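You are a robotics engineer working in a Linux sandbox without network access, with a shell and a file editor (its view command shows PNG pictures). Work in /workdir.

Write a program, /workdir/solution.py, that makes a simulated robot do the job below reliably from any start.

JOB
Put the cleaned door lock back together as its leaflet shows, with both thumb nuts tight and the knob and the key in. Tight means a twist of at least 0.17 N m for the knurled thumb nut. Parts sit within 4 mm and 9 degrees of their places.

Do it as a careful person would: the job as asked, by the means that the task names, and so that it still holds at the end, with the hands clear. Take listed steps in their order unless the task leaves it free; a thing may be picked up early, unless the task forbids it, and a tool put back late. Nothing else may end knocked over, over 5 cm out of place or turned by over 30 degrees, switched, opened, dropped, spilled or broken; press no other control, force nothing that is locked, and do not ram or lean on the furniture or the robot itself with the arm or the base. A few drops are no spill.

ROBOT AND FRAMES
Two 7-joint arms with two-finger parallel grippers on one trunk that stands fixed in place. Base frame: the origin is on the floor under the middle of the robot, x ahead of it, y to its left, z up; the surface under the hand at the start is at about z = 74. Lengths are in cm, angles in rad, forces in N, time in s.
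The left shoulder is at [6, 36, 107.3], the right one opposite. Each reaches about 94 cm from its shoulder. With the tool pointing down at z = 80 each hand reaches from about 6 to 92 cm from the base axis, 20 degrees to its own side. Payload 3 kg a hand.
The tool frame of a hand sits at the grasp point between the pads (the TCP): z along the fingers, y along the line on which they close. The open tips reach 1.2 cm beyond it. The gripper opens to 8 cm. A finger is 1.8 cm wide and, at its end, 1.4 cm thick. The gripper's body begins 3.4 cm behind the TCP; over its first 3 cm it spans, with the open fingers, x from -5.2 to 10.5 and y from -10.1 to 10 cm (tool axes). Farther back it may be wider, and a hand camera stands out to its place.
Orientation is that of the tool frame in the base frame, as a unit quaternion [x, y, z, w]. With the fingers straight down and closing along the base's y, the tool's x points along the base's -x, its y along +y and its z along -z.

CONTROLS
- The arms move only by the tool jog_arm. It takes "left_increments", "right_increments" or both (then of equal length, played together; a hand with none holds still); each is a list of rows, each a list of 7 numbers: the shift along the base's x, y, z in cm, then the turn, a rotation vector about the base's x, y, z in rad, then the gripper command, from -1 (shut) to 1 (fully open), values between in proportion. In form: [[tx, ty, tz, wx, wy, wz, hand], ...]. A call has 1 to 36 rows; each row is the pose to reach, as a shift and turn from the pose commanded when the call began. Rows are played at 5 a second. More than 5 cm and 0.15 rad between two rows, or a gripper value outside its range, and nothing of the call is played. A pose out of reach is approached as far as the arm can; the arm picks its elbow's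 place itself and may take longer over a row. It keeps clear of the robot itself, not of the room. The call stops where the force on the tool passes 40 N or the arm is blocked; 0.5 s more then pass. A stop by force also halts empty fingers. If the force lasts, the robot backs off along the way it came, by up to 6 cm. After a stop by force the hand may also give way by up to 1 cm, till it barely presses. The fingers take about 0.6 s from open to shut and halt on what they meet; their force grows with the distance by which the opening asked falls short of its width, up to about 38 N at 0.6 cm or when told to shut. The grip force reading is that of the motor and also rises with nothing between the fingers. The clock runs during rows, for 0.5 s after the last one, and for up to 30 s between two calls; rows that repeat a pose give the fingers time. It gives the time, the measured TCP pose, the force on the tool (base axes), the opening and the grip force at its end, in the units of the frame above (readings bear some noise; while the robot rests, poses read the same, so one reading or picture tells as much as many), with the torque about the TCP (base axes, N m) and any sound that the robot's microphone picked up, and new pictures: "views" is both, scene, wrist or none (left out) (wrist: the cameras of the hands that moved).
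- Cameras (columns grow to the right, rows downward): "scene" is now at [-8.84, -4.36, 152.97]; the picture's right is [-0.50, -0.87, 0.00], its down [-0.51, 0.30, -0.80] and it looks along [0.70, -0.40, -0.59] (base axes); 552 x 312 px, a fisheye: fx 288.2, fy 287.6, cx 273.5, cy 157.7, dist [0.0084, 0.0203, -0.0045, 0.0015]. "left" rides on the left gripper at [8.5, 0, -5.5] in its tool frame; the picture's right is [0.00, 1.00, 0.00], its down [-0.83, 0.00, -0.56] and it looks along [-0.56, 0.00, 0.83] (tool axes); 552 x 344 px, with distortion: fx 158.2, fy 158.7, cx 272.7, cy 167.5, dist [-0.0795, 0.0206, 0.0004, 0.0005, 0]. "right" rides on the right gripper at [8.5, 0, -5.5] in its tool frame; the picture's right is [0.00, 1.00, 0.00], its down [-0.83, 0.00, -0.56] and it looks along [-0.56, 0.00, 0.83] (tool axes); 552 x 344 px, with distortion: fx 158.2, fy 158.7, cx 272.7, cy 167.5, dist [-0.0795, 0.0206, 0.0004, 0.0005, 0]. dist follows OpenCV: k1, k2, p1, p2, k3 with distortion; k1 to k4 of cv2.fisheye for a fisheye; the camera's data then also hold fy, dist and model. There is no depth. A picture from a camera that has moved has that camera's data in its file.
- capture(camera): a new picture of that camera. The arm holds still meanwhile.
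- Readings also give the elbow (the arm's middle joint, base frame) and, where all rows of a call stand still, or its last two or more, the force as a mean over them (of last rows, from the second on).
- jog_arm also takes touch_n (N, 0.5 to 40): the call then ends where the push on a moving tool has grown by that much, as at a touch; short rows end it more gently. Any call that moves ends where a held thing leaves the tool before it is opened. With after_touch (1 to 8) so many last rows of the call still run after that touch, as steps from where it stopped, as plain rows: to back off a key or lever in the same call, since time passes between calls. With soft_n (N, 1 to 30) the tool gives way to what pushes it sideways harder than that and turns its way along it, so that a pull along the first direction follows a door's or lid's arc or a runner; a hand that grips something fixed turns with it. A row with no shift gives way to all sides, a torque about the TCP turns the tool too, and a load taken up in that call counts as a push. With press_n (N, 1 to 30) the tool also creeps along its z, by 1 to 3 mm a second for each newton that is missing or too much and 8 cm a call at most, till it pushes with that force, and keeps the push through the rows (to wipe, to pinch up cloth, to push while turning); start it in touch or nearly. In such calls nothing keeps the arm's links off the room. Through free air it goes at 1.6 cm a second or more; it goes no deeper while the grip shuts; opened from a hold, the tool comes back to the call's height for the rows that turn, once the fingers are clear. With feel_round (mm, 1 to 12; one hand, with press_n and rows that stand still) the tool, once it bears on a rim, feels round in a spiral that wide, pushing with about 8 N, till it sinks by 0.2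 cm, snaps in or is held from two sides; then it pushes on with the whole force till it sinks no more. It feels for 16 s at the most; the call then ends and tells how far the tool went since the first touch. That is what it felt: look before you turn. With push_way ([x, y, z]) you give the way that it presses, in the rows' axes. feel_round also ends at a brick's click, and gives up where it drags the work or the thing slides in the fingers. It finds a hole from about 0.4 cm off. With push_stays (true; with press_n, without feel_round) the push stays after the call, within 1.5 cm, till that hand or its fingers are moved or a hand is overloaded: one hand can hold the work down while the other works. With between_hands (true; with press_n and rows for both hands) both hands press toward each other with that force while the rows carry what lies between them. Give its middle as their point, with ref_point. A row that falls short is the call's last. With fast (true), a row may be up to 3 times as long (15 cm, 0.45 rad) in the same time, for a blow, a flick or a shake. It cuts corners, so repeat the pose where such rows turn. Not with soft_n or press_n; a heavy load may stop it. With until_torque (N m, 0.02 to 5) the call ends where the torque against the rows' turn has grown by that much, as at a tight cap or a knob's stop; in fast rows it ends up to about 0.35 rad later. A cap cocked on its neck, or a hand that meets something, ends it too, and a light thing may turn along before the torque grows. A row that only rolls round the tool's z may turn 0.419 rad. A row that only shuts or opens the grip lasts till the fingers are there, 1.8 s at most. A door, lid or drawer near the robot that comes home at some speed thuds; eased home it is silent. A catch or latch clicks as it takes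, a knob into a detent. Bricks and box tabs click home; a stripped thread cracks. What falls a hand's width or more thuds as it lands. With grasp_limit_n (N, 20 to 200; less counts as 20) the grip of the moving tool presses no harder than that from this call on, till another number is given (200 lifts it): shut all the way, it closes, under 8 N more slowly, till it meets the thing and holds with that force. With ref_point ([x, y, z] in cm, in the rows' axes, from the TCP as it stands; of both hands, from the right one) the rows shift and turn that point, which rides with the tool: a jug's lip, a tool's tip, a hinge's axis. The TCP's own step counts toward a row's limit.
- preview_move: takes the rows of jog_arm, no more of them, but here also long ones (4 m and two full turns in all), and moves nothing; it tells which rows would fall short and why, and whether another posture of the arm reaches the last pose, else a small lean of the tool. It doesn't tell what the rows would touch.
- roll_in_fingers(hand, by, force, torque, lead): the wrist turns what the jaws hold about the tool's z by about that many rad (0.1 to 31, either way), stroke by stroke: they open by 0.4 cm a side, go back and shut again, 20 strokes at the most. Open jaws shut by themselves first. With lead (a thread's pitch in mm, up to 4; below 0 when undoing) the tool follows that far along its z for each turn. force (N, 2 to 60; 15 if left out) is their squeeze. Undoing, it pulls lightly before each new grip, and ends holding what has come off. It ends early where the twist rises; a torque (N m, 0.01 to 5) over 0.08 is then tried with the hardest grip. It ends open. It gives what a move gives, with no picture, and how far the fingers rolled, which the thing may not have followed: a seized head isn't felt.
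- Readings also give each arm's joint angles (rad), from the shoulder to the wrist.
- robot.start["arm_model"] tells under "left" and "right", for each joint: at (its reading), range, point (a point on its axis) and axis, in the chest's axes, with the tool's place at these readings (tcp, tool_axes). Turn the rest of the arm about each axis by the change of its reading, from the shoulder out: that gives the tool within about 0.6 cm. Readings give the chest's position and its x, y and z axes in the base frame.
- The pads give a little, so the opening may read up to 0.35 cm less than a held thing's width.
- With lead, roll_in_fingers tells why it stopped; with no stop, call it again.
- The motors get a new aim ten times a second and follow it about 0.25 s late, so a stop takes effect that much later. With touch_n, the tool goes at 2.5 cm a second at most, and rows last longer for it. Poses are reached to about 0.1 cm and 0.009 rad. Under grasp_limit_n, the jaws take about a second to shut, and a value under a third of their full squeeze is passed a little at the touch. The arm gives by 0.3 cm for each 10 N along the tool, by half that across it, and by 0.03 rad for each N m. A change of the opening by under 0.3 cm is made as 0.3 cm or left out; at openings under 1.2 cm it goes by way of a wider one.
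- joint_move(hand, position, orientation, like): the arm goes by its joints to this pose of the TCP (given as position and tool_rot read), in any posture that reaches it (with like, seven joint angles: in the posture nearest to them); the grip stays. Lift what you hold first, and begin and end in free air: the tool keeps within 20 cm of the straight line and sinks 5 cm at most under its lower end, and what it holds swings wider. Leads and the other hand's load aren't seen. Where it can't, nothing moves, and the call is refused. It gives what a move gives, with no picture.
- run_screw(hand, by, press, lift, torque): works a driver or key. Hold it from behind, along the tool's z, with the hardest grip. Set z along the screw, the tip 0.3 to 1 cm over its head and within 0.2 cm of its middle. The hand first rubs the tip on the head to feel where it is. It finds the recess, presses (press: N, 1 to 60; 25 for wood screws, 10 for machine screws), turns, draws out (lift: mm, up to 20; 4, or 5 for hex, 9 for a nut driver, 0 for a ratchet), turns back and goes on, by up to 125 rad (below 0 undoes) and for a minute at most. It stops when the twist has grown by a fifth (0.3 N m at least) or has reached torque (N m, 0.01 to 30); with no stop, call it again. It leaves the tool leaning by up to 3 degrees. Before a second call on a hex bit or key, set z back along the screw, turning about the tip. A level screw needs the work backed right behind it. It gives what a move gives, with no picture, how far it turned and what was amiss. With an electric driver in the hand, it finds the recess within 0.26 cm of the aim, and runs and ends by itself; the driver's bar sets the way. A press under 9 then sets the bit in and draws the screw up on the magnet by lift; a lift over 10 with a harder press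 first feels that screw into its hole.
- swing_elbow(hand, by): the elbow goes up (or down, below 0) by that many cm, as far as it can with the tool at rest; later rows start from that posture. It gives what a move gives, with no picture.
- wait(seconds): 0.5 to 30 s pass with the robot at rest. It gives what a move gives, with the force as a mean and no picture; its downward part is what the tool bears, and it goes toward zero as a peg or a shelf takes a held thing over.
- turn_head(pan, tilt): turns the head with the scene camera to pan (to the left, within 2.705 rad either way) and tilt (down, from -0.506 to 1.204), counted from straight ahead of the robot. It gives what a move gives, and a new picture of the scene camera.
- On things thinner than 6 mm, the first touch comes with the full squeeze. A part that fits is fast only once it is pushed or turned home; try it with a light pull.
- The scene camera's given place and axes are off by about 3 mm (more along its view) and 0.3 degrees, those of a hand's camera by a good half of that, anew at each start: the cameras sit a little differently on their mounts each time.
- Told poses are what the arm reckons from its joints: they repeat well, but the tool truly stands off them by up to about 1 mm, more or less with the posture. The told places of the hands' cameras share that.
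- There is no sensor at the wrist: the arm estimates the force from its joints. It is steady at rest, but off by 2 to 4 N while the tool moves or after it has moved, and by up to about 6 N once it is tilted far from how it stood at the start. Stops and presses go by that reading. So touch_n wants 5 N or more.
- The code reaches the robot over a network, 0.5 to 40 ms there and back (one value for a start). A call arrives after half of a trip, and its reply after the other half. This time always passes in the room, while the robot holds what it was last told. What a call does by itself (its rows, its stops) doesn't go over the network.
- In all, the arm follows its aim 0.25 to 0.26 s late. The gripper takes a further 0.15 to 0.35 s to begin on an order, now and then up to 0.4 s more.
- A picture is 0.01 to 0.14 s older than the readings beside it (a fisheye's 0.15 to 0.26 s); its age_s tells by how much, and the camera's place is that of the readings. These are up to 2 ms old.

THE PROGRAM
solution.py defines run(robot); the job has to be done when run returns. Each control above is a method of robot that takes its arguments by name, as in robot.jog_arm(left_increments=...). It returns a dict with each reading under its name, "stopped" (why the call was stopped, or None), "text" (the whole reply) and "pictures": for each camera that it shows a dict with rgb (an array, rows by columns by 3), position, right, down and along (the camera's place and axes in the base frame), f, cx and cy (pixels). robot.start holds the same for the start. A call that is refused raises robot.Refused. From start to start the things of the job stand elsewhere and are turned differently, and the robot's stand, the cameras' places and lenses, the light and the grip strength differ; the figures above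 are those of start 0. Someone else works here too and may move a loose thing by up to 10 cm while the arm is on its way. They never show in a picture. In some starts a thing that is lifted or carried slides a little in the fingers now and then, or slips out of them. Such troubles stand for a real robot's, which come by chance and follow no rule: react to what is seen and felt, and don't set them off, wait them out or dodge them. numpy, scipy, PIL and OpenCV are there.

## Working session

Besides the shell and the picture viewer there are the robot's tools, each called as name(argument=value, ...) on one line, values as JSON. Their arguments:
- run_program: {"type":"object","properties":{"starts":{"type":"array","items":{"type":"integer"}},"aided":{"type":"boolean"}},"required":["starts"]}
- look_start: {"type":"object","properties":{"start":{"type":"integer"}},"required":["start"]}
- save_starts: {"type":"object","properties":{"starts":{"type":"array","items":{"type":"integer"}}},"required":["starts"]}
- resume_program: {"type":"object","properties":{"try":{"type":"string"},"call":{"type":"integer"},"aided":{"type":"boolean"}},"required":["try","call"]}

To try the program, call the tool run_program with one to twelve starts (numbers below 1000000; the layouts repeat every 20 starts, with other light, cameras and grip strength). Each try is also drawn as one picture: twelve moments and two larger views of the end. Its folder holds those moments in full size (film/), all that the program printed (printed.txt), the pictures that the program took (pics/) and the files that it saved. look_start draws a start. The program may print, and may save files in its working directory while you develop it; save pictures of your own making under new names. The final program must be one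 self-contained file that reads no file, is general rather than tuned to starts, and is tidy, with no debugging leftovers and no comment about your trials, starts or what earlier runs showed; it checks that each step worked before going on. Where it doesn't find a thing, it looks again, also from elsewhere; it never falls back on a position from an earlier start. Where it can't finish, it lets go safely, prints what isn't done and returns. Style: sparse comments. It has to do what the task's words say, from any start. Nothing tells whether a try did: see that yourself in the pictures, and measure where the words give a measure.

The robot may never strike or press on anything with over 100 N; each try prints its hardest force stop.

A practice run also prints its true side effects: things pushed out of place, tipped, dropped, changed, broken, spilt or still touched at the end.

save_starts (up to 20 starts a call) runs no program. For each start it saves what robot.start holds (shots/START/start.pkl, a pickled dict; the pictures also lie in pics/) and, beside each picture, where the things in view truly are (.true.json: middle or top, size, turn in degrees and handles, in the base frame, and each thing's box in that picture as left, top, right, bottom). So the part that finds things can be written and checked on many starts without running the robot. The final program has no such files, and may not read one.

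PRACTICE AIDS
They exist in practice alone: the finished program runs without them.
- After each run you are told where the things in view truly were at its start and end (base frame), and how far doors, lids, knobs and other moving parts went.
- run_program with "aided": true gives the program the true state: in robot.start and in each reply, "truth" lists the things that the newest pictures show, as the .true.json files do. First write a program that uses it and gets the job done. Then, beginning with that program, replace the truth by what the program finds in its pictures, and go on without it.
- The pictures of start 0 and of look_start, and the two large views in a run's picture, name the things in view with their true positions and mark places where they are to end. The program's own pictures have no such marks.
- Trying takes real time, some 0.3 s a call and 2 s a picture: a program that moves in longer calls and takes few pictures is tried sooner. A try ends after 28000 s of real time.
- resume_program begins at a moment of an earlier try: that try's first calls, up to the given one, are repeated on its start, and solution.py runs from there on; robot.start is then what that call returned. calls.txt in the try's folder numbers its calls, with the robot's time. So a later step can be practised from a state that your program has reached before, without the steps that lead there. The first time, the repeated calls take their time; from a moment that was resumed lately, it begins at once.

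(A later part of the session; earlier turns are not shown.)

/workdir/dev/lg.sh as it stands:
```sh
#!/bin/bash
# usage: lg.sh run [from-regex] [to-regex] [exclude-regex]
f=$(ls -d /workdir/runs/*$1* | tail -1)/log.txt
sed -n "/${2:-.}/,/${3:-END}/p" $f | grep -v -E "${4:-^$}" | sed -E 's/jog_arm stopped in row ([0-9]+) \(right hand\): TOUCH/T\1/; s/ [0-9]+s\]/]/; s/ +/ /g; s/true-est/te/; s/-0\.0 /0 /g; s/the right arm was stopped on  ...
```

```bash
cd /workdir && W=200 bash dev/lg.sh 023_start62 'first nut cost' END 'check_hold|check_case' | head -60; grep -h -A2 -i warn runs/023_start60/printed.txt | head; cat src/f_t_planner.py
```

```text
[360] next_move right first nut cost 1.6 open 3.4 lean 7 -> [ 6. -11. 0.03] yaw -180.0 tilt 0.0 
[368] grip first nut v100 0.69 w 2.26/2.38 F 40.4 hold [.04 0 .03] 
[376] step down 0.04 F [1.80 -.70 1.20] 
[385] inspect v102 first nut 0.96 [ 6.1 -10.78 -0. ] yaw 106.6 tilt 0.0 te [-0.08 -0.05 -0.03] yaw 175 tilt 0 
[385] next_move right first nut cost 0.0 open 4.2 lean 0 -> lock 
[393] grip first nut v105 0.62 w 2.26/2.38 F 40.9 hold [-.04 0 .01] 
[403] step down 0.24 F [-3.10 -.40 4.50] 
[403] insert first nut short 0.61 camera yaw 183 
[404] ! roll_in_fingers fingers rolled: 15.882 strokes: 6
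[405] ! roll_in_fingers fingers rolled: 15.708 strokes: 6
[406] ! roll_in_fingers fingers rolled: 15.708 strokes: 6
[407] ! roll_in_fingers fingers rolled: 15.708 strokes: 6
[408] ! roll_in_fingers fingers rolled: 15.708 strokes: 6
[409] ! roll_in_fingers fingers rolled: 15.708 strokes: 6
[410] ! roll_in_fingers fingers rolled: 15.708 strokes: 6
[410] tighten False z 0.11 
[414] swing_to q3 -0.8->0.9 
[422] verify v109 fir ok 0.55/0.58[0 -.03 0](0 0 -3) te [-0.02 -0.07 0.01] yaw -116 tilt 0 lock 0.49 [1.18 .15 0](0 0 3) case te [-.05 .02] 3
 others 
[428] inspect v112 first nut 0.58 [-3.87 0.52 2.36] yaw -0.3 tilt 0.0 te [ 0. -0.05 0.01] yaw -116 tilt 0 
[436] inspect v112 first nut 0.71 [-3.4 3.35 0.47] yaw -19.0 tilt 29.0 te [-0.41 -2.57 1.98] yaw -116 tilt 0 
[436] inspect v112 first nut ASTRAY 0.88 [-3.8 0.53 2.34] yaw 11.0 tilt 0.0 te [-0.07 -0.06 0.03] yaw -116 tilt 0 
[436] next_move right first nut cost 0.0 open 4.2 lean 0 -> lock 
[444] grip first nut v118 0.69 w 2.26/2.38 F 40.9 hold [.04 0 .02] 
[445] ! roll_in_fingers fingers rolled: 16.057 strokes: 6
[446] ! roll_in_fingers fingers rolled: 15.708 strokes: 6
[447] ! roll_in_fingers fingers rolled: 15.708 strokes: 6
[448] ! roll_in_fingers fingers rolled: 15.708 strokes: 6
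[449] ! roll_in_fingers fingers rolled: 15.708 strokes: 6
[450] ! roll_in_fingers fingers rolled: 15.708 strokes: 6
[451] ! roll_in_fingers fingers rolled: 15.708 strokes: 6
[451] tighten False z 0.52 
[455] swing_to q3 -0.9->0.9 
[463] verify v119 fir BAD 0.62/0.65[.28 0 0](0 0 -2) te [-0.05 -0.07 0.01] yaw 32 tilt 0 lock 0.42 [1.43 -.21 0](0 0 5) case te [.29 -.02] 5
 others 
[469] inspect v122 first nut 0.62 [-3.31 -0.02 2.36] yaw 4.2 tilt 2.7 te [-0.03 -0.01 0.01] yaw 32 tilt 0 
[475] inspect v122 first nut 0.71 [-2.33 2.4 0.57] yaw -19.2 tilt 0.0 te [-1.05 -2.43 1.8 ] yaw 32 tilt 0 
[475] inspect v122 first nut ASTRAY 0.92 [-3.29 -0.02 2.37] yaw 2.5 tilt 0.0 te [-0.08 -0. -0. ] yaw 32 tilt 0 
[475] next_move right first nut cost 0.0 open 4.2 lean 0 -> lock 
[483] grip first nut v128 0.72 w 2.30/2.38 F 41.0 hold [-.01 0 0] 
[484] ! roll_in_fingers fingers rolled: 15.882 strokes: 6
[485] ! roll_in_fingers fingers rolled: 15.708 strokes: 6
[486] ! roll_in_fingers fingers rolled: 15.708 strokes: 6
[487] ! roll_in_fingers fingers rolled: 12.566 strokes: 5
[488] ! roll_in_fingers fingers rolled: 15.708 strokes: 6
[489] ! roll_in_fingers fingers rolled: 15.708 strokes: 6
[490] ! roll_in_fingers fingers rolled: 15.708 strokes: 6
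[490] tighten False z 0.25 
[494] swing_to q3 -1.0->0.9 
[500] swing_to q3 1.0->0.1 
[504] verify v129 fir ok 0.50/0.53[-.01 -.05 0](0 0 7) te [-0.07 -0.05 0.01] yaw 28 tilt 0 lock 0.52 [2.15 .12 0](0 0 7) case te [-.12 -.15] 7
 others 
[510] inspect v132 first nut 0.63 [-2.95 0.1 2.36] yaw 26.1 tilt 0.0 te [-0.03 -0.02 0.01] yaw 28 tilt 0 
[516] inspect v132 first nut 0.57 [-3.98 0.76 0.11] yaw 173.7 tilt 21.6 te [ 0.94 -0.45 2.3 ] yaw 28 tilt 0 
[516] inspect v132 first nut ASTRAY 0.96 [-2.94 0.07 2.35] yaw 32.4 tilt 0.0 te [-0.03 0. 0.02] yaw 28 tilt 0 
[516] next_move right first nut cost 0.0 open 4.2 lean 0 -> lock 
[522] grip first nut v138 0.69 w 2.30/2.38 F 41.2 hold [.01 0 .04] 
[523] ! roll_in_fingers fingers rolled: 16.406 strokes: 6
[524] ! roll_in_fingers fingers rolled: 15.708 strokes: 6
[525] ! roll_in_fingers fingers rolled: 15.708 strokes: 6
numpy/_core/fromnumeric.py:3860: RuntimeWarning: Mean of empty slice.
  return _methods._mean(a, axis=axis, dtype=dtype,
numpy/_core/_methods.py:144: RuntimeWarning: invalid value encountered in scalar divide
  ret = ret.dtype.type(ret / rcount)
the case isn't where it was


@dataclass
class Move:
    """Take the part, which lies at pose, with this arm, grip and opening, and bring it to goal (None: into the lock)."""
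    part: Part
    arm: Arm
    pose: np.ndarray
    grip: np.record
    opening: float
    cost: float
    goal: np.ndarray = None


class Planner:
    """Chooses the next move for a part: straight in, else to where it can be gripped better, else a part in its way."""

    TIGHTNESS = ((0, 0.9, 0.5), (0.5, 0.5, 0.3), (1.8, 0.25, 0.1))

    def __init__(self, scene, right, left):
        self.scene, self.right, self.left = scene, right, left
        self.rng, self.doubts = np.random.default_rng(0), {}

    def distrust(self, move):
        """Makes moves like one that failed less welcome."""
        self.doubts.setdefault(move.part, []).append(move.pose @ move.grip.tool)

    @staticmethod
    def reaches(arm, tool):
        return all(arm.posture(pose) is not None for pose in (tool, shifted(tool, 3 * Z), tool @ frame(-2.2 * Z)))

    def picks(self, part, poses, grips, heights, arm):
        """The ways to take a part, which lies at any of the poses, the best first."""
        tools = (np.array(poses)[:, None] @ grips.tool).reshape(-1, 4, 4)
        lean = np.arccos(-np.clip(tools[:, 2, 2], -1, 1))
        costs = np.tile(grips.cost, len(poses)) + 2 * lean
        for failed in self.doubts.get(part, ()):
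            costs += 2 * np.exp(-np.sum((tools - failed) ** 2, (1, 2)))
        index = np.flatnonzero(lean < rad(55))
        index, (extra, slack, margin) = np.tile(index, 3), np.repeat(self.TIGHTNESS, len(index), 0).T
        costs, openings = costs[index] + extra, np.clip(grips.width[index % len(grips)] + 2 * slack, 1.3, 8)
        order = np.argsort(costs, kind="stable")
        for some in np.split(order, range(200, len(order), 1000)):
            for back, wide in itertools.product((0, 1, 2.2), np.unique(margin)):
                free = margin[some] != wide
                free[~free] = heights.fits(tools[index[some[~free]]] @ frame(-back * Z), openings[some[~free]], wide)
                some = some[free]
            for k in some:
                pose, grip = poses[index[k] // len(grips)], grips[index[k] % len(grips)]
                if part.allows(grip, openings[k]) and self.reaches(arm, tools[index[k]]):
                    yield Move(part, arm, pose, grip, openings[k], costs[k])

    def entries(self, part, place, heights, arm):
        """The grips with which the part can be set in at a place; those with room for the fingers, if there are any."""
        grips = part.grips[[heights.room(place @ grip.tool, 0, 0.2, fingers=False) > 0
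                            and self.reaches(arm, place @ grip.tool) for grip in part.grips]]
        for margin, sunk in ((0.3, 0), (0.1, 0), (0, 0.25))[0 if len(part.grips) > 10 else 2:]:
            roomy = heights.fits(frame(sunk * Z) @ place @ grips.tool, np.maximum(1.5, grips.width + 0.5), margin)
            if roomy.any():
                return grips[roomy]
        return grips

    def set_downs(self, part, heights, away_from=()):
        """Upright poses on free spots of the board, the most open first."""
        def distance(blocked):
            return cv2.distanceTransform(np.uint8(~blocked), cv2.DIST_L2, 5) * Heights.CELL

        grid = np.stack(np.meshgrid(np.arange(-24, 25, 3.0), np.arange(-17, 12, 3.0), [0]), -1).reshape(-1, 3)
        free, low = (distance(blocked)[Heights.cells(grid)] for blocked in (np.abs(heights.values) > 0.1, heights.values > 4))
        merit = np.minimum(free, 5) + 0.3 * np.minimum(low, 12) - 0.03 * np.linalg.norm(grid - part.centre, axis=1)
        for point in away_from:
            merit -= np.maximum(0, 14 - np.linalg.norm((grid - point)[:, :2], axis=1))
        poses = [frame(grid[i] - turn(Z * yaw) @ part.shape.centre * [1, 1, 0], turn(Z * yaw))
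                 for i in np.argsort(-merit)[:10] for yaw in rad(self.rng.permutation(12) * 30)]
        footprints = [apply(pose, part.shape.skin) for pose in poses]
        return [pose for pose, points in zip(poses, footprints)
                if heights.at(points, 1.0).max() < 0.1 and heights.at(points).min() > -0.1]

    def overhangs(self, key, heights, count=100000):
        """Like set_downs, for a lying key whose bow is to jut over an edge, so that a leaning hand can take it."""
        resting = [(x, 0, z) for x in (-0.4, 0.4) for z in (0.2, 2.4, 4.4)] + [(-1, 0, 0.75)]
        jutting = [(x, 0, z) for x in (-1.4, 0, 1.4) for z in (5.1, 6.6)]
        spots = self.rng.uniform(BOARD.low, BOARD.high, (count, 3)) * [1, 1, 0]
        turns = Rotation.from_rotvec(Z * self.rng.uniform(0, 2 * np.pi, (count, 1))).as_matrix()
        under = heights.at(spots[:, None] + apply(self.laid(key, HOME, np.pi), resting + jutting) @ turns.transpose(0, 2, 1))
        under, beyond = np.split(under, [len(resting)], 1)
        good = np.flatnonzero((np.ptp(under, axis=1) < 0.12) & (under[:, 0] - beyond.max(1) > 0.8))
        return [frame(spots[i] + Z * under[i, 0], turns[i]) for i in good[np.argsort(-under[good, 0].round())]]

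    @staticmethod
    def laid(part, upright, tilt_left):
        """The part's pose over an upright one with so much of its present tilt left, just touching the ground."""
        righted = part.righted(part.pose)
        tilt = rotvec(aligning(Z, righted[:3, 2]))
        level = turn(-tilt) @ righted[:3, :3]
        axes = upright[:3, :3] @ level.T @ turn(unit(tilt) * min(tilt_left, np.linalg.norm(tilt))) @ level
        pose = frame(apply(upright, part.shape.centre) - axes @ part.shape.centre, axes) @ inv(righted) @ part.pose
        return shifted(pose, Z * (upright[2, 3] + 0.05 - apply(pose, part.shape.skin)[:, 2].min()))

    def staging(self, part, heights, goals, arm):
        """A move that lays the part down at one of the goals: upright if it can, on its side if it is upside down."""
        tilt = angle(part.righted(part.pose)[:3, 2], Z)
        levels = [(0, 0), (rad(12), 0.5), (rad(24), 1.5), (rad(32), 3)] * (not part.tall)
        levels += [(rad(90), 3)] * bool(tilt > rad(120)) + [(tilt, 8)] * bool(tilt > rad(30))
        if not levels or not goals:
            return None
        grips = part.carrying(self.rng)
        tools = np.array([self.laid(part, HOME, tilt_left) for tilt_left, _ in levels])[:, None] @ grips.holding
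        drops = np.maximum(0, 0.05 - lowest_of_hand(tools, grips.width + 1))
        extras = np.array(levels)[:, 1:] + 3 * drops + 99 * (drops > 0.4)
        grips.cost += extras.min(0)
        for move in itertools.islice(self.picks(part, [part.pose], grips[grips.cost < 99], heights, arm), 100):
            index = np.argmax(grips.cost == move.grip.cost)
            level = extras[:, index].argmin()
            for goal in goals:
                goal = shifted(self.laid(part, goal, levels[level][0]), Z * drops[level, index])
                tool = goal @ move.grip.holding
                if heights.room(tool, move.grip.width + 1, 0.3) > -0.1 and self.reaches(arm, tool):
                    return replace(move, goal=goal)
        return None

    def putting_down(self, part, in_hand, arm):
        """Where a held part can be laid down as it is."""
        heights = self.scene.heights(part)
        for goal in self.set_downs(part, heights):
            goal = self.laid(part, goal, np.pi)
            if heights.room(goal @ inv(in_hand), arm.width + 1, 0.3) > -0.4 and self.reaches(arm, goal @ inv(in_hand)):
                return goal
        raise Trouble(f"there is no room to put the {part.name} down")

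    def stowing(self, part, heights, arm):
        """A move that stands the key or the knob in its holder."""
        if not part.tall or part.on_stand(part.pose):
            return None
        grips = self.entries(part, part.stand, heights, arm)
        move = next(self.picks(part, [part.pose @ turned for turned in part.alike], grips, heights, arm), None)
        return move and replace(move, goal=part.stand)

    def fetching(self, part, ignored, hopeful):
        heights = self.scene.heights(part, *ignored, hopeful=hopeful)
        grips = self.entries(part, self.scene.place(part), heights, self.right)

        def direct(pose, turns):
            return next(self.picks(part, [pose @ turned for turned in turns], grips, heights, self.right), None)

        move = direct(part.pose, part.alike)
        if not len(grips) or move and move.cost < 3 + 3 * part.tall:
            return move
        upright = [turned for turned in part.alike if turned[2, 2] > 0.999]

        def handy(goal):
            if part.tall and part.pose[2, 2] < -0.5:
                return True
            onward = direct(self.laid(part, goal, np.pi) if part.tall else goal, upright)
            return onward and onward.cost < (8.5 if part.shape is KEY else 6)

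        @cache
        def goals():
            spots = self.overhangs(part, heights) if part.shape is KEY else self.set_downs(part, heights)
            return list(itertools.islice(filter(handy, spots[:300]), 30))

        for arm in (self.right, self.left):
            if not move or move.cost > 6:
                other = self.stowing(part, heights, arm) or self.staging(part, heights, goals(), arm)
                move = other if other and (not move or other.cost + 1 < move.cost) else move
        return move

    def clearing(self, other, part):
        heights = self.scene.heights(other)
        goals = self.set_downs(other, heights, [part.centre, self.scene.place(part)[:3, 3]])
        moves = (self.stowing(other, heights, arm) or self.staging(other, heights, goals, arm) for arm in (self.right, self.left))
        return next(filter(None, moves), None)

    def next_move(self, part):
        near = [other for other in self.scene.loose if other is not part and other.pose is not None
                and min(np.linalg.norm(other.centre - at) for at in (part.centre, self.scene.place(part)[:3, 3]))
                < other.shape.radius + (12 if other.tall else 6)]
        for hopeful in (False, True):
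            move = self.fetching(part, [], hopeful)
            if not move and near and self.fetching(part, near, hopeful):
                blocking = near
                for other in sorted(near, key=lambda other: (other.shape is not KEY, -np.linalg.norm(other.centre - part.centre))):
                    fewer = [one for one in blocking if one is not other]
                    blocking = fewer if fewer and self.fetching(part, fewer, hopeful) else blocking
                move = next(filter(None, (self.clearing(other, part) for other in blocking)), None)
            if move:
                return move
        raise Trouble(f"there is no room to take the {part.name}")
```

```bash
cd /workdir && cat src/c_vision.py src/c_w_search.py
```

```text
def ramp(value, low, high):
    return np.clip((value - low) / (high - low), 0, 1)


class View:
    """A picture from a hand's camera, with the state of that hand."""

    def __init__(self, picture, arm):
        self.arm, self.told_tool, self.hand = arm, arm.told, hand_boxes(arm.width)
        self.rgb, self.lens = picture["rgb"], picture["dist"]
        self.focal, self.middle = np.array([picture["f"], picture["fy"]]), np.array([picture["cx"], picture["cy"]])
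        axes = Rotation.from_matrix(np.c_[picture["right"], picture["down"], picture["along"]]).as_matrix()
        self.told = frame(picture["position"], axes)

    @property
    def pose(self):
        return inv(self.arm.origin) @ self.told @ self.arm.mount

    @property
    def tool(self):
        return inv(self.arm.origin) @ self.told_tool

    @property
    def eye(self):
        return self.pose[:3, 3]

    def project(self, points):
        local = apply(inv(self.pose), points)
        x, y = (np.clip(local[..., i] / np.maximum(local[..., 2], 1e-3), -3, 3) for i in (0, 1))
        k1, k2, p1, p2, k3 = self.lens
        square = x * x + y * y
        scale = 1 + square * (k1 + square * (k2 + square * k3))
        return self.middle + self.focal * np.stack([x * scale + 2 * p1 * x * y + p2 * (square + 2 * x * x),
                                                    y * scale + 2 * p2 * x * y + p1 * (square + 2 * y * y)], -1)

    def frames(self, pixels):
        return np.all((pixels > 3) & (pixels < [self.rgb.shape[1] - 4, 0.8 * self.rgb.shape[0]]), -1)

    def behind_fingers(self, points):
        start = apply(inv(self.tool), points)[:, None]
        rays = apply(inv(self.tool), self.eye) - start + 1e-9
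        a, b = (self.hand[:6, 0] - 0.05 - start) / rays, (self.hand[:6, 1] + 0.05 - start) / rays
        return np.any(np.maximum(np.minimum(a, b).max(2), 0) < np.maximum(a, b).min(2), 1)

    def sees(self, points, things):
        seen = self.frames(self.project(points)) & ~self.behind_fingers(points)
        for shape, pose in things:
            seen[seen] = ~shape.hides(apply(inv(pose), points[seen]), apply(inv(pose), self.eye))
        return seen

    @cached_property
    def features(self):
        red, green, blue = np.sqrt(cv2.GaussianBlur(self.rgb.astype(np.float32), (0, 0), 0.5) / 255 + 0.02).T
        return np.ascontiguousarray(np.array([(red + green + blue) / 3, 1.5 * (red - green), 1.5 * (green - blue)]).T)

    @cached_property
    def unblocked(self):
        mask = np.ones(self.rgb.shape[:2], np.float32)
        for low, high in self.hand[:6]:
            corners = self.project(apply(self.tool, list(itertools.product(*zip(low - 0.15, high + 0.15)))))
            cv2.fillConvexPoly(mask, cv2.convexHull(np.int32(corners)), 0)
        mask[int(0.8 * len(mask)):] = mask[:2] = mask[:, :2] = mask[:, -2:] = 0
        return mask

    @cached_property
    def colours(self):
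        """How much each pixel looks like each material, judged against the wood."""
        red, green, blue = np.log(cv2.GaussianBlur(self.rgb.astype(np.float32), (0, 0), 0.7) + 8).transpose(2, 0, 1)
        tones, wood = np.dstack([red - green, green - blue, green]), np.array([0.15, 0.3, 4.9])
        for width in (0.14, 0.08):
            alike = np.all(np.abs(tones - wood) < [0.7 * width, width, 1.2], 2) & (self.unblocked > 0)
            wood = np.median(tones[alike], 0) if alike.sum() > 500 else wood
        warm, yellow, light = (tones - np.float32(wood)).transpose(2, 0, 1)
        grey, blued = ramp(0.54 * warm - 0.84 * yellow, 0.05, 0.12), ramp(-yellow, 0.36, 0.46)
        brass = np.minimum(ramp(yellow, 0.12, 0.28), ramp(yellow - 2 * warm, -0.05, 0.15))
        copper, grey = ramp(warm - 0.4 * yellow, 0.14, 0.24), grey * (1 - blued)
        return dict(brass=brass, copper=copper, blue=blued,
                    steel=grey * ramp(light, -1.0, -0.6), black=grey * ramp(-light, 0.2, 0.6),
                    table=ramp(yellow / 3 - warm, 0.09, 0.13) * ramp(warm, -0.38, -0.32) * ramp(-yellow, 0, 0.05),
                    wood=ramp(yellow, -0.13, -0.08) * ramp(warm, -0.1, -0.06) * (1 - brass) * (1 - copper))

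    def showing(self, material, shape=None):
        """For each pixel, the material it shows and how much it counts. Things far wider than a given shape hardly do."""
        shown, counted = self.colours[material] * self.unblocked, self.unblocked
        if shape is not None:
            reach = (np.median(shape.high - shape.low) / 2 + 0.7) * self.focal[0] / max(self.eye[2] - shape.high[2], 5)
            covered = (self.colours["wood"] + self.colours["table"]) * self.unblocked < 0.5
            inner = cv2.distanceTransform(np.uint8(covered), cv2.DIST_L2, 3) > reach
            small = cv2.distanceTransform(np.uint8(~inner), cv2.DIST_L2, 3) > 1.25 * reach + 2
            shown, counted = shown * small, counted * np.float32(np.where(small | ~covered, 1, 0.3))
        return np.dstack([shown, counted])

    def outline(self, shape, pose, others):
        """The points of a shape's edges that this view should show, and the normals to them in the picture."""
        points, tangents = shape.edges(apply(inv(pose), self.eye))
        placed = apply(pose, points)
        along = self.project(apply(pose, points + 0.01 * tangents)) - self.project(placed)
        seen = self.sees(placed, others) & (np.linalg.norm(along, axis=1) > 0.02)
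        return points[seen], unit(along[seen])[:, ::-1] * [-1, 1]

    def nearest_edges(self, pixels, normals, reach):
        """How far along each normal the picture has an edge, and how strong it is, from 0 to 1."""
        steps = np.arange(-reach - 1, reach + 1.01, 0.5)
        spots = pixels[:, None] + steps[:, None] * normals[:, None]
        profile = sum(sample(self.features, spots + side * normals[:, None, ::-1] * [-1, 1], cv2.INTER_CUBIC)
                      for side in (-1, 0, 1)) / 3
        slope = np.linalg.norm(profile[:, 2:] - profile[:, :-2], axis=2)
        before, at, after, steps = slope[:, :-2], slope[:, 1:-1], slope[:, 2:], steps[2:-2]
        merit = ((at >= before) & (at >= after)) * np.minimum(at, 0.08) ** 0.7 * np.exp(-1.4 * (steps / reach) ** 2)
        best = np.arange(len(pixels)), merit.argmax(1)
        offset = steps[best[1]] + 0.25 * (before - after)[best] / np.minimum((before - 2 * at + after)[best], -1e-6)
        found = merit[best] > 0
        return offset * found, np.clip((at[best] - 0.008) / 0.04, 0, 1) * found


def sample(image, pixels, interpolation=cv2.INTER_LINEAR):
    flat = pixels.reshape(-1, 2).astype(np.float32)
    rows = np.resize(flat, (len(flat) // 1000 + 1, 1000, 2))
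    values = cv2.remap(image, rows, None, interpolation, borderMode=cv2.BORDER_REPLICATE)
    return values.reshape(-1, *image.shape[2:])[:len(flat)].reshape(pixels.shape[:-1] + image.shape[2:])


FREE = np.array([3, 3, 3, 1, 1, 1.0])
UPRIGHT = np.array([3, 3, 3, 1e-5, 1e-5, 1])
LEVEL = np.array([3, 3, 1e-5, 1e-5, 1e-5, 1])
MOUNT_PLAY = np.array([0.2, 0.2, 0.2, 0.004, 0.004, 0.004])


def fit(shape, pose, views, play=FREE, axes=np.eye(3), others=(), reaches=(4, 3, 2, 1.5, 1.5), about=None, calibrate=None):
    """Moves a shape till its edges lie on those in the views; returns its pose and the share of edges that do.

    play is the doubt in the pose, as shifts along and turns about axes through the shape's point about.
    calibrate is an arm whose camera is fitted too.
    """
    basis = np.kron(np.eye(2), axes)
    doubt = np.r_[play, MOUNT_PLAY] if calibrate else play
    gone, support = np.zeros(len(doubt)), 0.0
    for reach in reaches:
        matches = []
        for view in views:
            points, normals = view.outline(shape, pose, others)
            if len(points):
                pixels = view.project(apply(pose, points))
                offsets, strength = view.nearest_edges(pixels, normals, reach)
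                matches.append((view, points, normals, pixels + offsets[:, None] * normals, strength))
        if not matches:
            return pose, 0.0
        for _ in range(3):
            centre, rows, errors = apply(pose, shape.centre if about is None else about), [], []
            for view, points, normals, targets, _ in matches:
                placed = apply(pose, points)
                pixels = view.project(placed)
                slope = np.sum((view.project(placed + 0.01 * np.eye(3)[:, None]) - pixels) * normals, 2).T / 0.01
                row = np.c_[slope, np.cross(placed - centre, slope)] @ basis
                if calibrate:
                    own = np.c_[slope, np.cross(placed - view.eye, slope)] @ np.kron(np.eye(2), view.pose[:3, :3])
                    row = np.c_[row, -own]
                rows.append(row * doubt)
                errors.append(np.sum((targets - pixels) * normals, 1))
            rows, errors = np.vstack(rows), np.concatenate(errors)
            strength = np.concatenate([match[4] for match in matches])
            weighted = rows.T * strength ** 2 / (1 + (4 * errors / reach) ** 2)
            step = np.linalg.solve(weighted @ rows + np.eye(len(doubt)), weighted @ errors - gone)
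            gone += step
            pose = twisted(pose, basis @ (step * doubt)[:6], centre)
            if calibrate:
                calibrate.mount = calibrate.mount @ twisted(np.eye(4), (step * doubt)[6:], np.zeros(3))
        support = float(np.mean(strength * np.exp(-(errors / 0.7) ** 2)))
    return pose, support


def calibrate(arm, views, lock, others):
    """Finds how a hand's camera sits on its mount, and where the arm takes the lock to be, from views of the case."""
    results = []
    for shift in np.vstack([np.zeros(3), 0.35 * np.eye(3), -0.35 * np.eye(3)]):
        arm.mount = frame(shift)
        results.append((*fit(CASE, lock, views, LEVEL, others=others, reaches=(6, 4, 3, 2), calibrate=arm), arm.mount))
    seen, _, arm.mount = max(results, key=SCORE)
    seen, support = fit(CASE, seen, views, LEVEL, others=others, reaches=(2, 1.5, 1.5), calibrate=arm)
    stripes = np.array([(0.88, y, z) for y in (-5.47, -4.97, 4.97, 5.47) for z in np.linspace(-0.4, 0.8, 8)])
    for _ in range(3):
        errors = []
        for view in views:
            offsets, strength = view.nearest_edges(view.project(apply(view.tool, stripes)), np.tile(X[:2], (32, 1)), 2.5)
            errors.append(np.where(strength > 0.3, offsets, np.nan).reshape(4, -1))
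        aside = np.nanmean(np.nanmedian(np.hstack(errors), 1)) * np.linalg.norm(CAMERA) / views[0].focal[0]
        arm.mount = arm.mount @ frame(-X * aside)
    seen, _ = fit(CASE, seen, views, LEVEL, others=others, reaches=(1.5, 1.5))
    arm.origin = arm.origin @ seen @ inv(lock)
    return support


def find_case(view, span=45, cell=0.25):
    """The pose of the case in a view from above, and how sure that is: a dark rim with light around it."""
    line = np.arange(-span, span, cell)
    grid = np.stack(np.meshgrid(line, line, [RIM / 2], indexing="ij"), -1)[:, :, 0]
    dark = sample(view.showing("black")[..., 0], view.project(grid))
    near = np.stack(np.meshgrid(*[np.arange(-11, 11.1, cell)] * 2, indexing="ij"), -1)
    guesses = []
    for yaw in np.arange(0, np.pi, rad(6)):
        out = (np.abs(near @ turn(Z * yaw)[:2, :2]) - CASE.high[:2]).max(2)
        rim, around = (out < 0) & (out > -0.8), (out > 0.8) & (out < 2)
        response = cv2.filter2D(dark, -1, rim / rim.sum() - around / around.sum())
        for at in np.argwhere((response > 0.3) & (response == ndimage.maximum_filter(response, 25))):
            guesses.append((response[tuple(at)], grid[tuple(at)] * [1, 1, 0], yaw))
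    guesses = sorted(guesses, key=lambda guess: -guess[0])[:8]
    return max((fit(CASE, frame(spot, turn(Z * (yaw + flip))), [view], LEVEL, reaches=(5, 4, 3, 2, 1.5))
                for _, spot, yaw in guesses for flip in (0, np.pi)), key=SCORE, default=(HOME, 0))


class Hull:
    """How much each cell of a block of space shows one material in all the views."""

    def __init__(self, views, material, low, high, cell, shape=None):
        self.low, self.cell = low, cell
        self.grid = np.stack(np.meshgrid(*[np.arange(a, b, cell) for a, b in zip(low, high)], indexing="ij"), -1)
        steepness = np.array([unit(view.eye - self.grid[:, :, :1] * [1, 1, 0])[..., 2:] ** 3 for view in views])
        shown, counted = sum(weight * sample(view.showing(material, shape), view.project(self.grid))
                             for view, weight in zip(views, steepness / steepness.max(0))).transpose(3, 0, 1, 2)
        self.values = (shown / np.maximum(counted, min(len(views), 1.5))) ** 2

    def at(self, points):
        return ndimage.map_coordinates(self.values, np.moveaxis((points - self.low) / self.cell, -1, 0), order=1)

    def match(self, shape, axes, centres):
        """For many poses at once: the material on the shape's upper side, less that just beside it."""
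        points, normals, beside = shape.probes
        up = axes[:, 2] @ normals.T
        inside, outside = (self.at(centres[:, None] + (points + gap * normals) @ axes.transpose(0, 2, 1))
                           for gap in (-0.1, 0.55))
        return (np.average(inside, 1, shape.paints(points + shape.centre) * (np.maximum(up, 0) + 0.1))
                - 0.8 * np.average(outside, 1, beside * (1 - up ** 2) + 1e-6))

    def search(self, shape, ground, allowed, count, lifts):
        """Likely poses of the shape, the best first. ground gives the height under points; the shape may lie lifts over it."""
        rng = np.random.default_rng(0)
        top = self.values.max(2)
        odds = (top * (1.05 - ndimage.uniform_filter(top, round(7 / self.cell))) ** 2 * allowed(self.grid[:, :, 0])).ravel()
        spots = self.grid[:, :, 0].reshape(-1, 3)[rng.choice(len(odds), count, p=(odds + 1e-9) / (odds + 1e-9).sum())]
        spots[:, 2] = rng.choice(lifts, count)
        odd = rng.random(count) < 0.5
        turns = Rotation.from_rotvec(Z * rng.uniform(0, 2 * np.pi, (count, 1)))
        turns = turns * Rotation.from_rotvec(odd[:, None] * rng.normal(size=(count, 3)) * rng.choice([0.4, 1.5], (count, 1)))

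        def rate(turns, spots):
            axes, centres = turns.as_matrix(), spots * [1, 1, 0]
            placed = centres[:, None] + shape.probes[0] @ axes.transpose(0, 2, 1)
            centres[:, 2] = (ground(placed) - placed[..., 2]).max(1) + spots[:, 2]
            return self.match(shape, axes, centres) - 0.06 * spots[:, 2] - 0.06 * odd - ~allowed(centres), centres

        merit, centres = rate(turns, spots)
        for size in np.geomspace(1, 0.12, 30):
            spin = size * rng.normal(size=(count, 3)) * np.where(odd[:, None], 1, Z) * min(0.6, 1.6 / shape.radius)
            new_turns = Rotation.from_rotvec(spin) * turns
            new_spots = spots + size * rng.normal(size=(count, 3)) * (0.4 + 0.15 * shape.radius) * [1, 1, 0.4]
            new_spots[:, 2] = np.clip(new_spots[:, 2], 0, max(lifts) + 1)
            new_merit, new_centres = rate(new_turns, new_spots)
            better = new_merit > merit
            turns[better], spots[better] = new_turns[better], new_spots[better]
            merit[better], centres[better] = new_merit[better], new_centres[better]
        order = np.argsort(-merit)
        return [frame(centre - axes @ shape.centre, axes) for centre, axes in zip(centres[order], turns.as_matrix()[order])]
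```

```bash
cd /workdir && ls runs/023_start62 | head; grep -n -E "^(40[0-9]|41[01]) " runs/023_start62/calls.txt | cut -c1-260; sed -n 398,412p runs/023_start62/calls.txt | cut -c1-200; cat dev/crop.py dev/rec.py; W=200 bash dev/lg.sh 023_start62 '^\[525' END 'check_hold|check_case|15.708' | head -50
```

```text
calls.txt
film
film.png
log.txt
pics
printed.txt
rec.pkl
solution.py
400:400 773.4 s capture
401:401 774.5 s jog_arm
402:402 775.4 s jog_arm
403:403 777.5 s jog_arm
404:404 839.6 s roll_in_fingers
405:405 902.6 s roll_in_fingers
406:406 965.7 s roll_in_fingers
407:407 1029.0 s roll_in_fingers
408:408 1090.3 s roll_in_fingers
409:409 1151.9 s roll_in_fingers
410:410 1212.9 s roll_in_fingers
411:411 1214.4 s jog_arm
398 770.9 s capture
399 773.4 s jog_arm
400 773.4 s capture
401 774.5 s jog_arm
402 775.4 s jog_arm
403 777.5 s jog_arm
404 839.6 s roll_in_fingers
405 902.6 s roll_in_fingers
406 965.7 s roll_in_fingers
407 1029.0 s roll_in_fingers
408 1090.3 s roll_in_fingers
409 1151.9 s roll_in_fingers
410 1212.9 s roll_in_fingers
411 1214.4 s jog_arm
412 1216.1 s jog_arm
from rec import *
# usage: crop.py run k half_w half_h per idx[@x,y,z]... ; default centre = tool point
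R=Rec(sys.argv[1]); k=float(sys.argv[2]); w,h,per=map(int,sys.argv[3:6]); ims=[]
for a in sys.argv[6:]:
    i,*at=a.split('@'); v=R.view(int(i)); p=np.array(eval(at[0]),float) if at else apply(v.tool,[0,0,1.2])
    m=np.clip(v.project(p),[w,h],[551-w,343-h]); im=bright(up(cv2.getRectSubPix(v.rgb,(2*w,2*h),tuple(map(float,m))),k)).copy(); cv2.putText(im,i,(3,14),0,.5,(255,0,0),1); ims.append(im)
save('tmp/a.png',sheet(ims,per))
import sys,time; sys.path.insert(0,'dev')
from lib import *
class Rec:
    def __init__(s,name):
        s.dir=sorted(glob.glob(f'runs/*{name}*'))[-1]; s.d=load(s.dir+'/rec.pkl'); s.r=s.d['views']
    def arm(s,i):
        a=FakeArm(s.r[i]['side']); a.origin,a.mount=s.r[i]['origin'],s.r[i]['mount']; return a
    def view(s,i,arm=None):
        r=s.r[i]; pic=dict(r['pic']); pic['rgb']=cv2.imdecode(pic['rgb'],1)
        v=view_of(dict(r,pic=pic),arm or s.arm(i)); v.rec=r; return v
    def views(s,ii,at=None):
        a=s.arm(ii[-1] if at is None else at); return [s.view(i,a) for i in ii]
    def scene(s,i):
        S=Scene()
        for p,(pose,f) in zip(S.parts,s.r[i]['parts']): p.pose,p.fitted=pose,f
        if 'lock' in s.r[i]: S.lock=s.r[i]['lock']
        S.mark_surroundings(np.unpackbits(s.d['around'])[:np.prod(Heights.SIZE)].reshape(Heights.SIZE)>0)
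        return S
    def find(s,tag): return [i for i,r in enumerate(s.r) if tag in r['tag']]
def part(S,n): return [p for p in S.parts if p.name.startswith(n)][0]
def robot_stub(n=0):
    class R: start=load(f'shots/{n}/start.pkl'); Refused=Exception
    return R
def bright(im): return (255*(im/255.)**.75).astype(np.uint8)
[529] tighten False z 0.38 
[533] swing_to q3 -0.9->0.9 
[541] verify v139 fir ok 0.55/0.57[-.01 0 0](0 0 -5) te [-0.11 -0.09 0.01] yaw 152 tilt 0 lock 0.59 [2.30 .19 0](0 0 10) case te [-.17 -.02] 10
 others 
[547] inspect v142 first nut 0.92 [-2.72 0.27 0.46] yaw 168.6 tilt 28.2 te [ 0.14 -0.19 1.98] yaw 152 tilt 0 
[547] next_move TROUBLE there is no room to take the first nut
[547] recover 
[553] inspect v145 first nut 0.47 [-5.1 1.21 0.23] yaw 9.0 tilt 18.4 te [ 2.36 -1.39 2.18] yaw 152 tilt 0 
[559] inspect v145 first nut 0.52 [-3.57 -0.3 1.98] yaw -179.8 tilt 167.0 te [0.64 0.14 1.67] yaw 152 tilt 0 
[559] inspect v145 first nut ASTRAY 0.91 [-2.77 -0.02 2.37] yaw 22.5 tilt 0.0 te [-0.11 -0. 0. ] yaw 152 tilt 0 
[559] next_move right first nut cost 0.0 open 4.2 lean 0 -> lock 
[565] grip first nut v151 0.67 w 2.26/2.38 F 40.9 hold [-.01 0 -.01] 
[566] ! roll_in_fingers fingers rolled: 16.232 strokes: 6
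[572] tighten False z 0.62 
[576] swing_to q3 -0.7->0.9 
[584] verify v152 fir ok 0.53/0.55[.01 -.02 0](0 0 1) te [-0.12 -0.05 0.01] yaw -54 tilt 0 lock 0.51 [2.58 -.20 0](0 0 12) case te [-.15 -.13] 12
 others 
[590] inspect v155 first nut 0.57 [-2.49 -0.56 2.38] yaw 3.7 tilt 0.0 te [-0.09 -0.06 -0.01] yaw -54 tilt 0 
[596] inspect v155 first nut 0.74 [-2.91 -0.65 1.48] yaw 177.1 tilt 165.6 te [ 0.49 -0.04 2.16] yaw -54 tilt 0 
[596] inspect v155 first nut ASTRAY 0.90 [-2.47 -0.61 2.36] yaw 29.2 tilt 0.0 te [-0.1 -0.01 0.01] yaw -54 tilt 0 
[596] next_move right first nut cost 0.0 open 4.2 lean 0 -> lock 
[602] grip first nut v161 0.65 w 2.30/2.38 F 40.6 hold [0 0 -.01] 
[603] ! roll_in_fingers fingers rolled: 16.406 strokes: 6
[609] tighten False z 0.72 
[613] swing_to q3 -1.0->0.9 
[621] verify v162 fir ok 0.56/0.57[0 -.02 0](0 0 6) te [-0.08 -0.05 0.01] yaw 89 tilt 0 lock 0.45 [3.12 -.58 0](0 0 15) case te [-.10 -.05] 15
 others 
[627] inspect v165 first nut 0.61 [-1.95 -1.2 2.38] yaw 34.6 tilt 0.0 te [-0.02 -0.02 -0.01] yaw 89 tilt 0 
[633] inspect v165 first nut 0.52 [-1.87 -1.3 2.4 ] yaw 15.2 tilt 1.7 te [-0.1 0.05 -0.03] yaw 89 tilt 0 
[633] inspect v165 first nut ASTRAY 0.91 [-1.93 -1.25 2.35] yaw -79.2 tilt 0.0 te [-0.05 0.02 0.02] yaw 89 tilt 0 
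[633] next_move right first nut cost 0.0 open 4.2 lean 0 -> lock 
[640] grip first nut v171 0.66 w 2.26/2.38 F 41.1 hold [.04 0 .03] 
[641] ! roll_in_fingers fingers rolled: 20.769 strokes: 7
[647] tighten False z 0.26 
[651] swing_to q3 -0.7->0.9 
[659] verify v172 fir ok 0.41/0.59[.01 .04 .03](3 -1 -4) te [-0.11 -0.06 -0.02] yaw -68 tilt 0 lock 0.41 [3.63 -.71 0](0 0 16) case te [0 -.02] 16
 others 
[665] inspect v175 first nut 0.61 [-1.39 -1.41 2.37] yaw 16.1 tilt 0.0 te [-0.08 -0.02 -0. ] yaw -68 tilt 0 
[671] inspect v175 first nut 0.60 [-1.36 -1.39 2.37] yaw 34.0 tilt 3.1 te [-0.09 -0.01 0. ] yaw -68 tilt 0 
[671] inspect v175 first nut ASTRAY 0.94 [-1.38 -1.44 2.36] yaw 13.3 tilt 0.0 te [-0.09 0.02 0.01] yaw -68 tilt 0 (7s)
[671] next_move right first nut cost 0.0 open 4.2 lean 0 -> lock 
[677] grip first nut v181 0.68 w 2.26/2.38 F 40.8 hold [.08 0 0] 
[678] ! roll_in_fingers fingers rolled: 16.232 strokes: 6
[684] tighten False z 0.66 
[688] swing_to q3 -1.1->0.9 
[694] swing_to q3 1.0->0.0 
[698] verify v182 fir ok 0.53/0.56[-.01 -.01 0](0 0 7) te [-0.14 -0.11 0.01] yaw 91 tilt 0 lock 0.54 [4.07 -.66 0](0 0 17) case te [-.14 -.07] 16
 others 
[704] inspect v185 first nut 0.61 [-1. -1.48 2.38] yaw 31.3 tilt 0.0 te [-0.08 -0.04 -0.01] yaw 91 tilt 0 
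[710] inspect v185 first nut 0.56 [-1. -1.46 2.37] yaw 17.0 tilt 1.9 te [-0.08 -0.04 -0. ] yaw 91 tilt 0 
```

```bash
cd /workdir && grep -n -A22 "def tighten" runs/013_start22/solution.py | head -40; grep -n -A26 "def tighten" src_015/h_fitter.py; grep -h "verify" runs/015_start45/log.txt | tail -5 | cut -c1-200; grep -n "def hides" -B30 -A22 src/a_geometry.py | head -120
```

```text
158:    def tighten(self):
159-        """Runs the nut between the fingers down its stud, and tells whether it then takes the twist that counts as tight."""
160-        arm, self.held = self.arm, None
161-        for _ in range(6):
162-            stop = arm.roll(by=30, torque=0.15, lead=PITCH)
163-            if stop and "torque" not in stop:
164-                return False
165-            if stop and self.prove():
166-                return True
167-        return False
168-
169-    def prove(self):
170-        """Turns the nut on by small steps till the twist at rest has grown enough; tells whether it did."""
171-        arm = self.arm
172-
173-        def twist_after(by):
174-            arm.move(arm.aim @ frame(axes=turn(Z * by)), rest=2)
175-            return arm.torque[2]
176-
177-        twist_after(-0.2)
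178-        slack = twist_after(0.05)
179-        arm.set_opening(0)
180-        return arm.width > 1.9 and any(twist_after(0.012) - slack > TIGHT for _ in range(25))
181-
182-    def verify(self, part):
183-        """Looks whether the part sits in its place, and how the others do."""
184-        scene = self.scene
[117 251s] verify v38 dea ok 0.63/0.64[.12 .03 0](0 0 0) true-est [-0.08  0.01  0.01] yaw 0 tilt 0 lock 0.50 [-.01 .01 0](0 0 0) case te [-.04 -.06] 0
[178 328s] verify v52 bra ok 0.58/0.61[.01 -.06 0](0 0 0) true-est [ 0.02 -0.    0.01] yaw 1 tilt 0 lock 0.52 [.10 -.07 0](0 0 1) case te [-.05 -.08] 1
[215 378s] verify v62 cop ok 0.55/0.59[.02 .01 0](0 0 -1) true-est [-0.09 -0.03  0.04] yaw 0 tilt 0 lock 0.52 [.10 -.12 0](0 0 1) case te [-.05 -.03] 1
[276 474s] verify v75 lat ok 0.59/0.60[.08 -.02 0](0 0 1) true-est [-0.09 -0.03  0.01] yaw 1 tilt 0 lock 0.52 [.02 .21 0](0 0 0) case te [-.07 -.06] 0
[386 682s] verify v101 fol ok 0.47/0.49[.03 -.03 0](0 0 2) true-est [ 0.02 -0.01 -0.  ] yaw -1 tilt 180 lock 0.43 [0 .19 0](0 0 0) case te [-.05 -.04] 0
205-    def shell(self):
206-        return self.origin + self.cell * np.argwhere(self.filled & ~self.core)
207-
208-    @cached_property
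209-    def skin(self):
210-        points = np.random.default_rng(0).permutation(self.shell)
211-        return points[np.sort(np.unique(np.floor(points / (2.5 * self.spacing)), axis=0, return_index=True)[1])]
212-
213-    @cached_property
214-    def probes(self):
215-        """A few points of the skin, from the centre; their normals; and whether there is room in front of them."""
216-        points, around = self.skin[:160], np.array(list(itertools.product((-2, 0, 2), repeat=3)))
217-        cells = np.rint((points - self.origin) / self.cell).astype(int)
218-        normals = unit(-1.0 * self.filled[tuple((cells[:, None] + around).transpose(2, 0, 1))] @ around)
219-        return points - self.centre, normals, self.tree.query(points + 0.55 * normals)[0] > 0.45
220-
221-    @cached_property
222-    def tree(self):
223-        return cKDTree(self.skin)
224-
225-    @cached_property
226-    def creases(self):
227-        found = [piece for solid in self.solids for piece in solid.creases(self.spacing)]
228-        points, tangents = (np.vstack(column) for column in zip(*found))
229-        u = unit(np.cross(tangents, np.where(np.abs(tangents[:, 2:]) > 0.9, X, Z)))
230-        around = [self.holds(*(points + 0.02 * (np.cos(a) * u + np.sin(a) * np.cross(tangents, u))).T)
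231-                  for a in (np.arange(12) + 0.5) * np.pi / 6]
232-        keep = ~np.isin(np.sum(around, 0), (0, 6, 12))
233-        return points[keep], tangents[keep]
234-
235:    def hides(self, points, eye):
236-        rays = unit(eye - points) + 1e-9
237-        a, b = (self.low - points) / rays, (self.high - points) / rays
238-        enter, leave = np.maximum(np.minimum(a, b).max(1), self.cell), np.maximum(a, b).min(1)
239-        leave = np.minimum(leave, np.linalg.norm(eye - points, axis=1))
240-        hidden, met = np.zeros(len(points), bool), np.flatnonzero(leave > enter)
241-        if len(met):
242-            count = int(np.clip((leave - enter)[met].max() / (2 * self.cell), 8, 70))
243-            along = enter[met, None] + (leave - enter)[met, None] * (np.arange(count) + 0.5) / count
244-            cells = np.rint((points[met, None] + along[..., None] * rays[met, None] - self.origin) / self.cell)
245-            hidden[met] = self.core[tuple(cells.astype(int).transpose(2, 0, 1))].any(1)
246-        return hidden
247-
248-    def edges(self, eye):
249-        found = [self.creases] + [piece for solid in self.solids for piece in solid.contours(eye, self.spacing)]
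250-        points, tangents = (np.vstack(column) for column in zip(*found))
251-        seen = ~self.hides(points, eye)
252-        return points[seen], tangents[seen]
253-
254-
255-def hand_boxes(opening):
256-    """The hand as boxes (low corner, high corner) in the tool frame; the first six are the fingers."""
257-    half = opening / 2
```

```bash
cd /workdir && grep -E "verify.*(fir|sec) |tighten|roll_in" runs/015_start48/log.txt runs/013_start22/log.txt | sed -E 's/ +/ /g; s/the twist at the wrist rose to the torque asked for/TQ/' | cut -c1-190; grep -n -A26 "def tighten" runs/015_start48/solution.py | head -50
```

```text
runs/015_start48/log.txt:[466 914s] ! roll_in_fingers fingers rolled: 17.453 strokes: 7
runs/015_start48/log.txt:[467 958s] ! roll_in_fingers fingers rolled: 7.697 strokes: 5 stopped: TQ
runs/015_start48/log.txt:[481 975s] tighten True z -0.27 
runs/015_start48/log.txt:[490 985s] verify v132 fir ok 0.49/0.64[.02 -.02 0](0 0 3) true-est [-0.15 0.03 0.21] yaw 65 tilt 0 lock 0.61 [.33 .16 0](0 0 0) case te [-.13 .05] 0
runs/015_start48/log.txt:[516 1092s] ! roll_in_fingers fingers rolled: 16.057 strokes: 6
runs/015_start48/log.txt:[517 1116s] ! roll_in_fingers fingers rolled: 2.356 strokes: 3 stopped: TQ
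runs/015_start48/log.txt:[540 1143s] tighten True z -0.30 
runs/015_start48/log.txt:[549 1152s] verify v142 sec ok 0.26/0.61[.01 .03 .25](4 -1 5) true-est [-0.08 -0. 0.06] yaw 56 tilt 0 lock 0.50 [.38 .20 0](0 0 0) case te [-.08 0] 0
runs/015_start48/log.txt:[733 1453s] END real 2442 cpu 204 {'jog_arm': 1496, 'joint_move': 14, 'capture': 125, 'roll_in_fingers': 523}
runs/013_start22/log.txt:[656 1130s] ! roll_in_fingers fingers rolled: 19.548 strokes: 7
runs/013_start22/log.txt:[657 1200s] ! roll_in_fingers fingers rolled: 15.83 strokes: 7
runs/013_start22/log.txt:[658 1219s] ! roll_in_fingers fingers rolled: 0.017 strokes: 2 stopped: TQ
runs/013_start22/log.txt:[697 1336s] ! roll_in_fingers fingers rolled: 17.453 strokes: 7
runs/013_start22/log.txt:[698 1411s] ! roll_in_fingers fingers rolled: 17.104 strokes: 8 stopped: TQ
1637:    def tighten(self):
1638-        """Runs the nut between the fingers down its stud, and tells whether it then takes the twist that counts as tight."""
1639-        arm, self.held = self.arm, None
1640-        for _ in range(6):
1641-            stop = arm.roll(by=30, torque=0.15, lead=PITCH)
1642-            if stop and "torque" not in stop:
1643-                return False
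1644-            if stop and self.prove():
1645-                return True
1646-        return False
1647-
1648-    def prove(self):
1649-        """Turns the nut on by small steps till the twist at rest has grown enough; tells whether it did."""
1650-        arm = self.arm
1651-
1652-        def twist_after(by):
1653-            arm.move(arm.aim @ frame(axes=turn(Z * by)), rest=2)
1654-            return arm.torque[2]
1655-
1656-        twist_after(-0.2)
1657-        slack = twist_after(0.05)
1658-        arm.set_opening(0)
1659-        return arm.width > 1.9 and any(twist_after(0.012) - slack > TIGHT for _ in range(25))
1660-
1661-    def verify(self, part):
1662-        """Looks whether the part sits in its place, and how the others do."""
1663-        scene = self.scene
```

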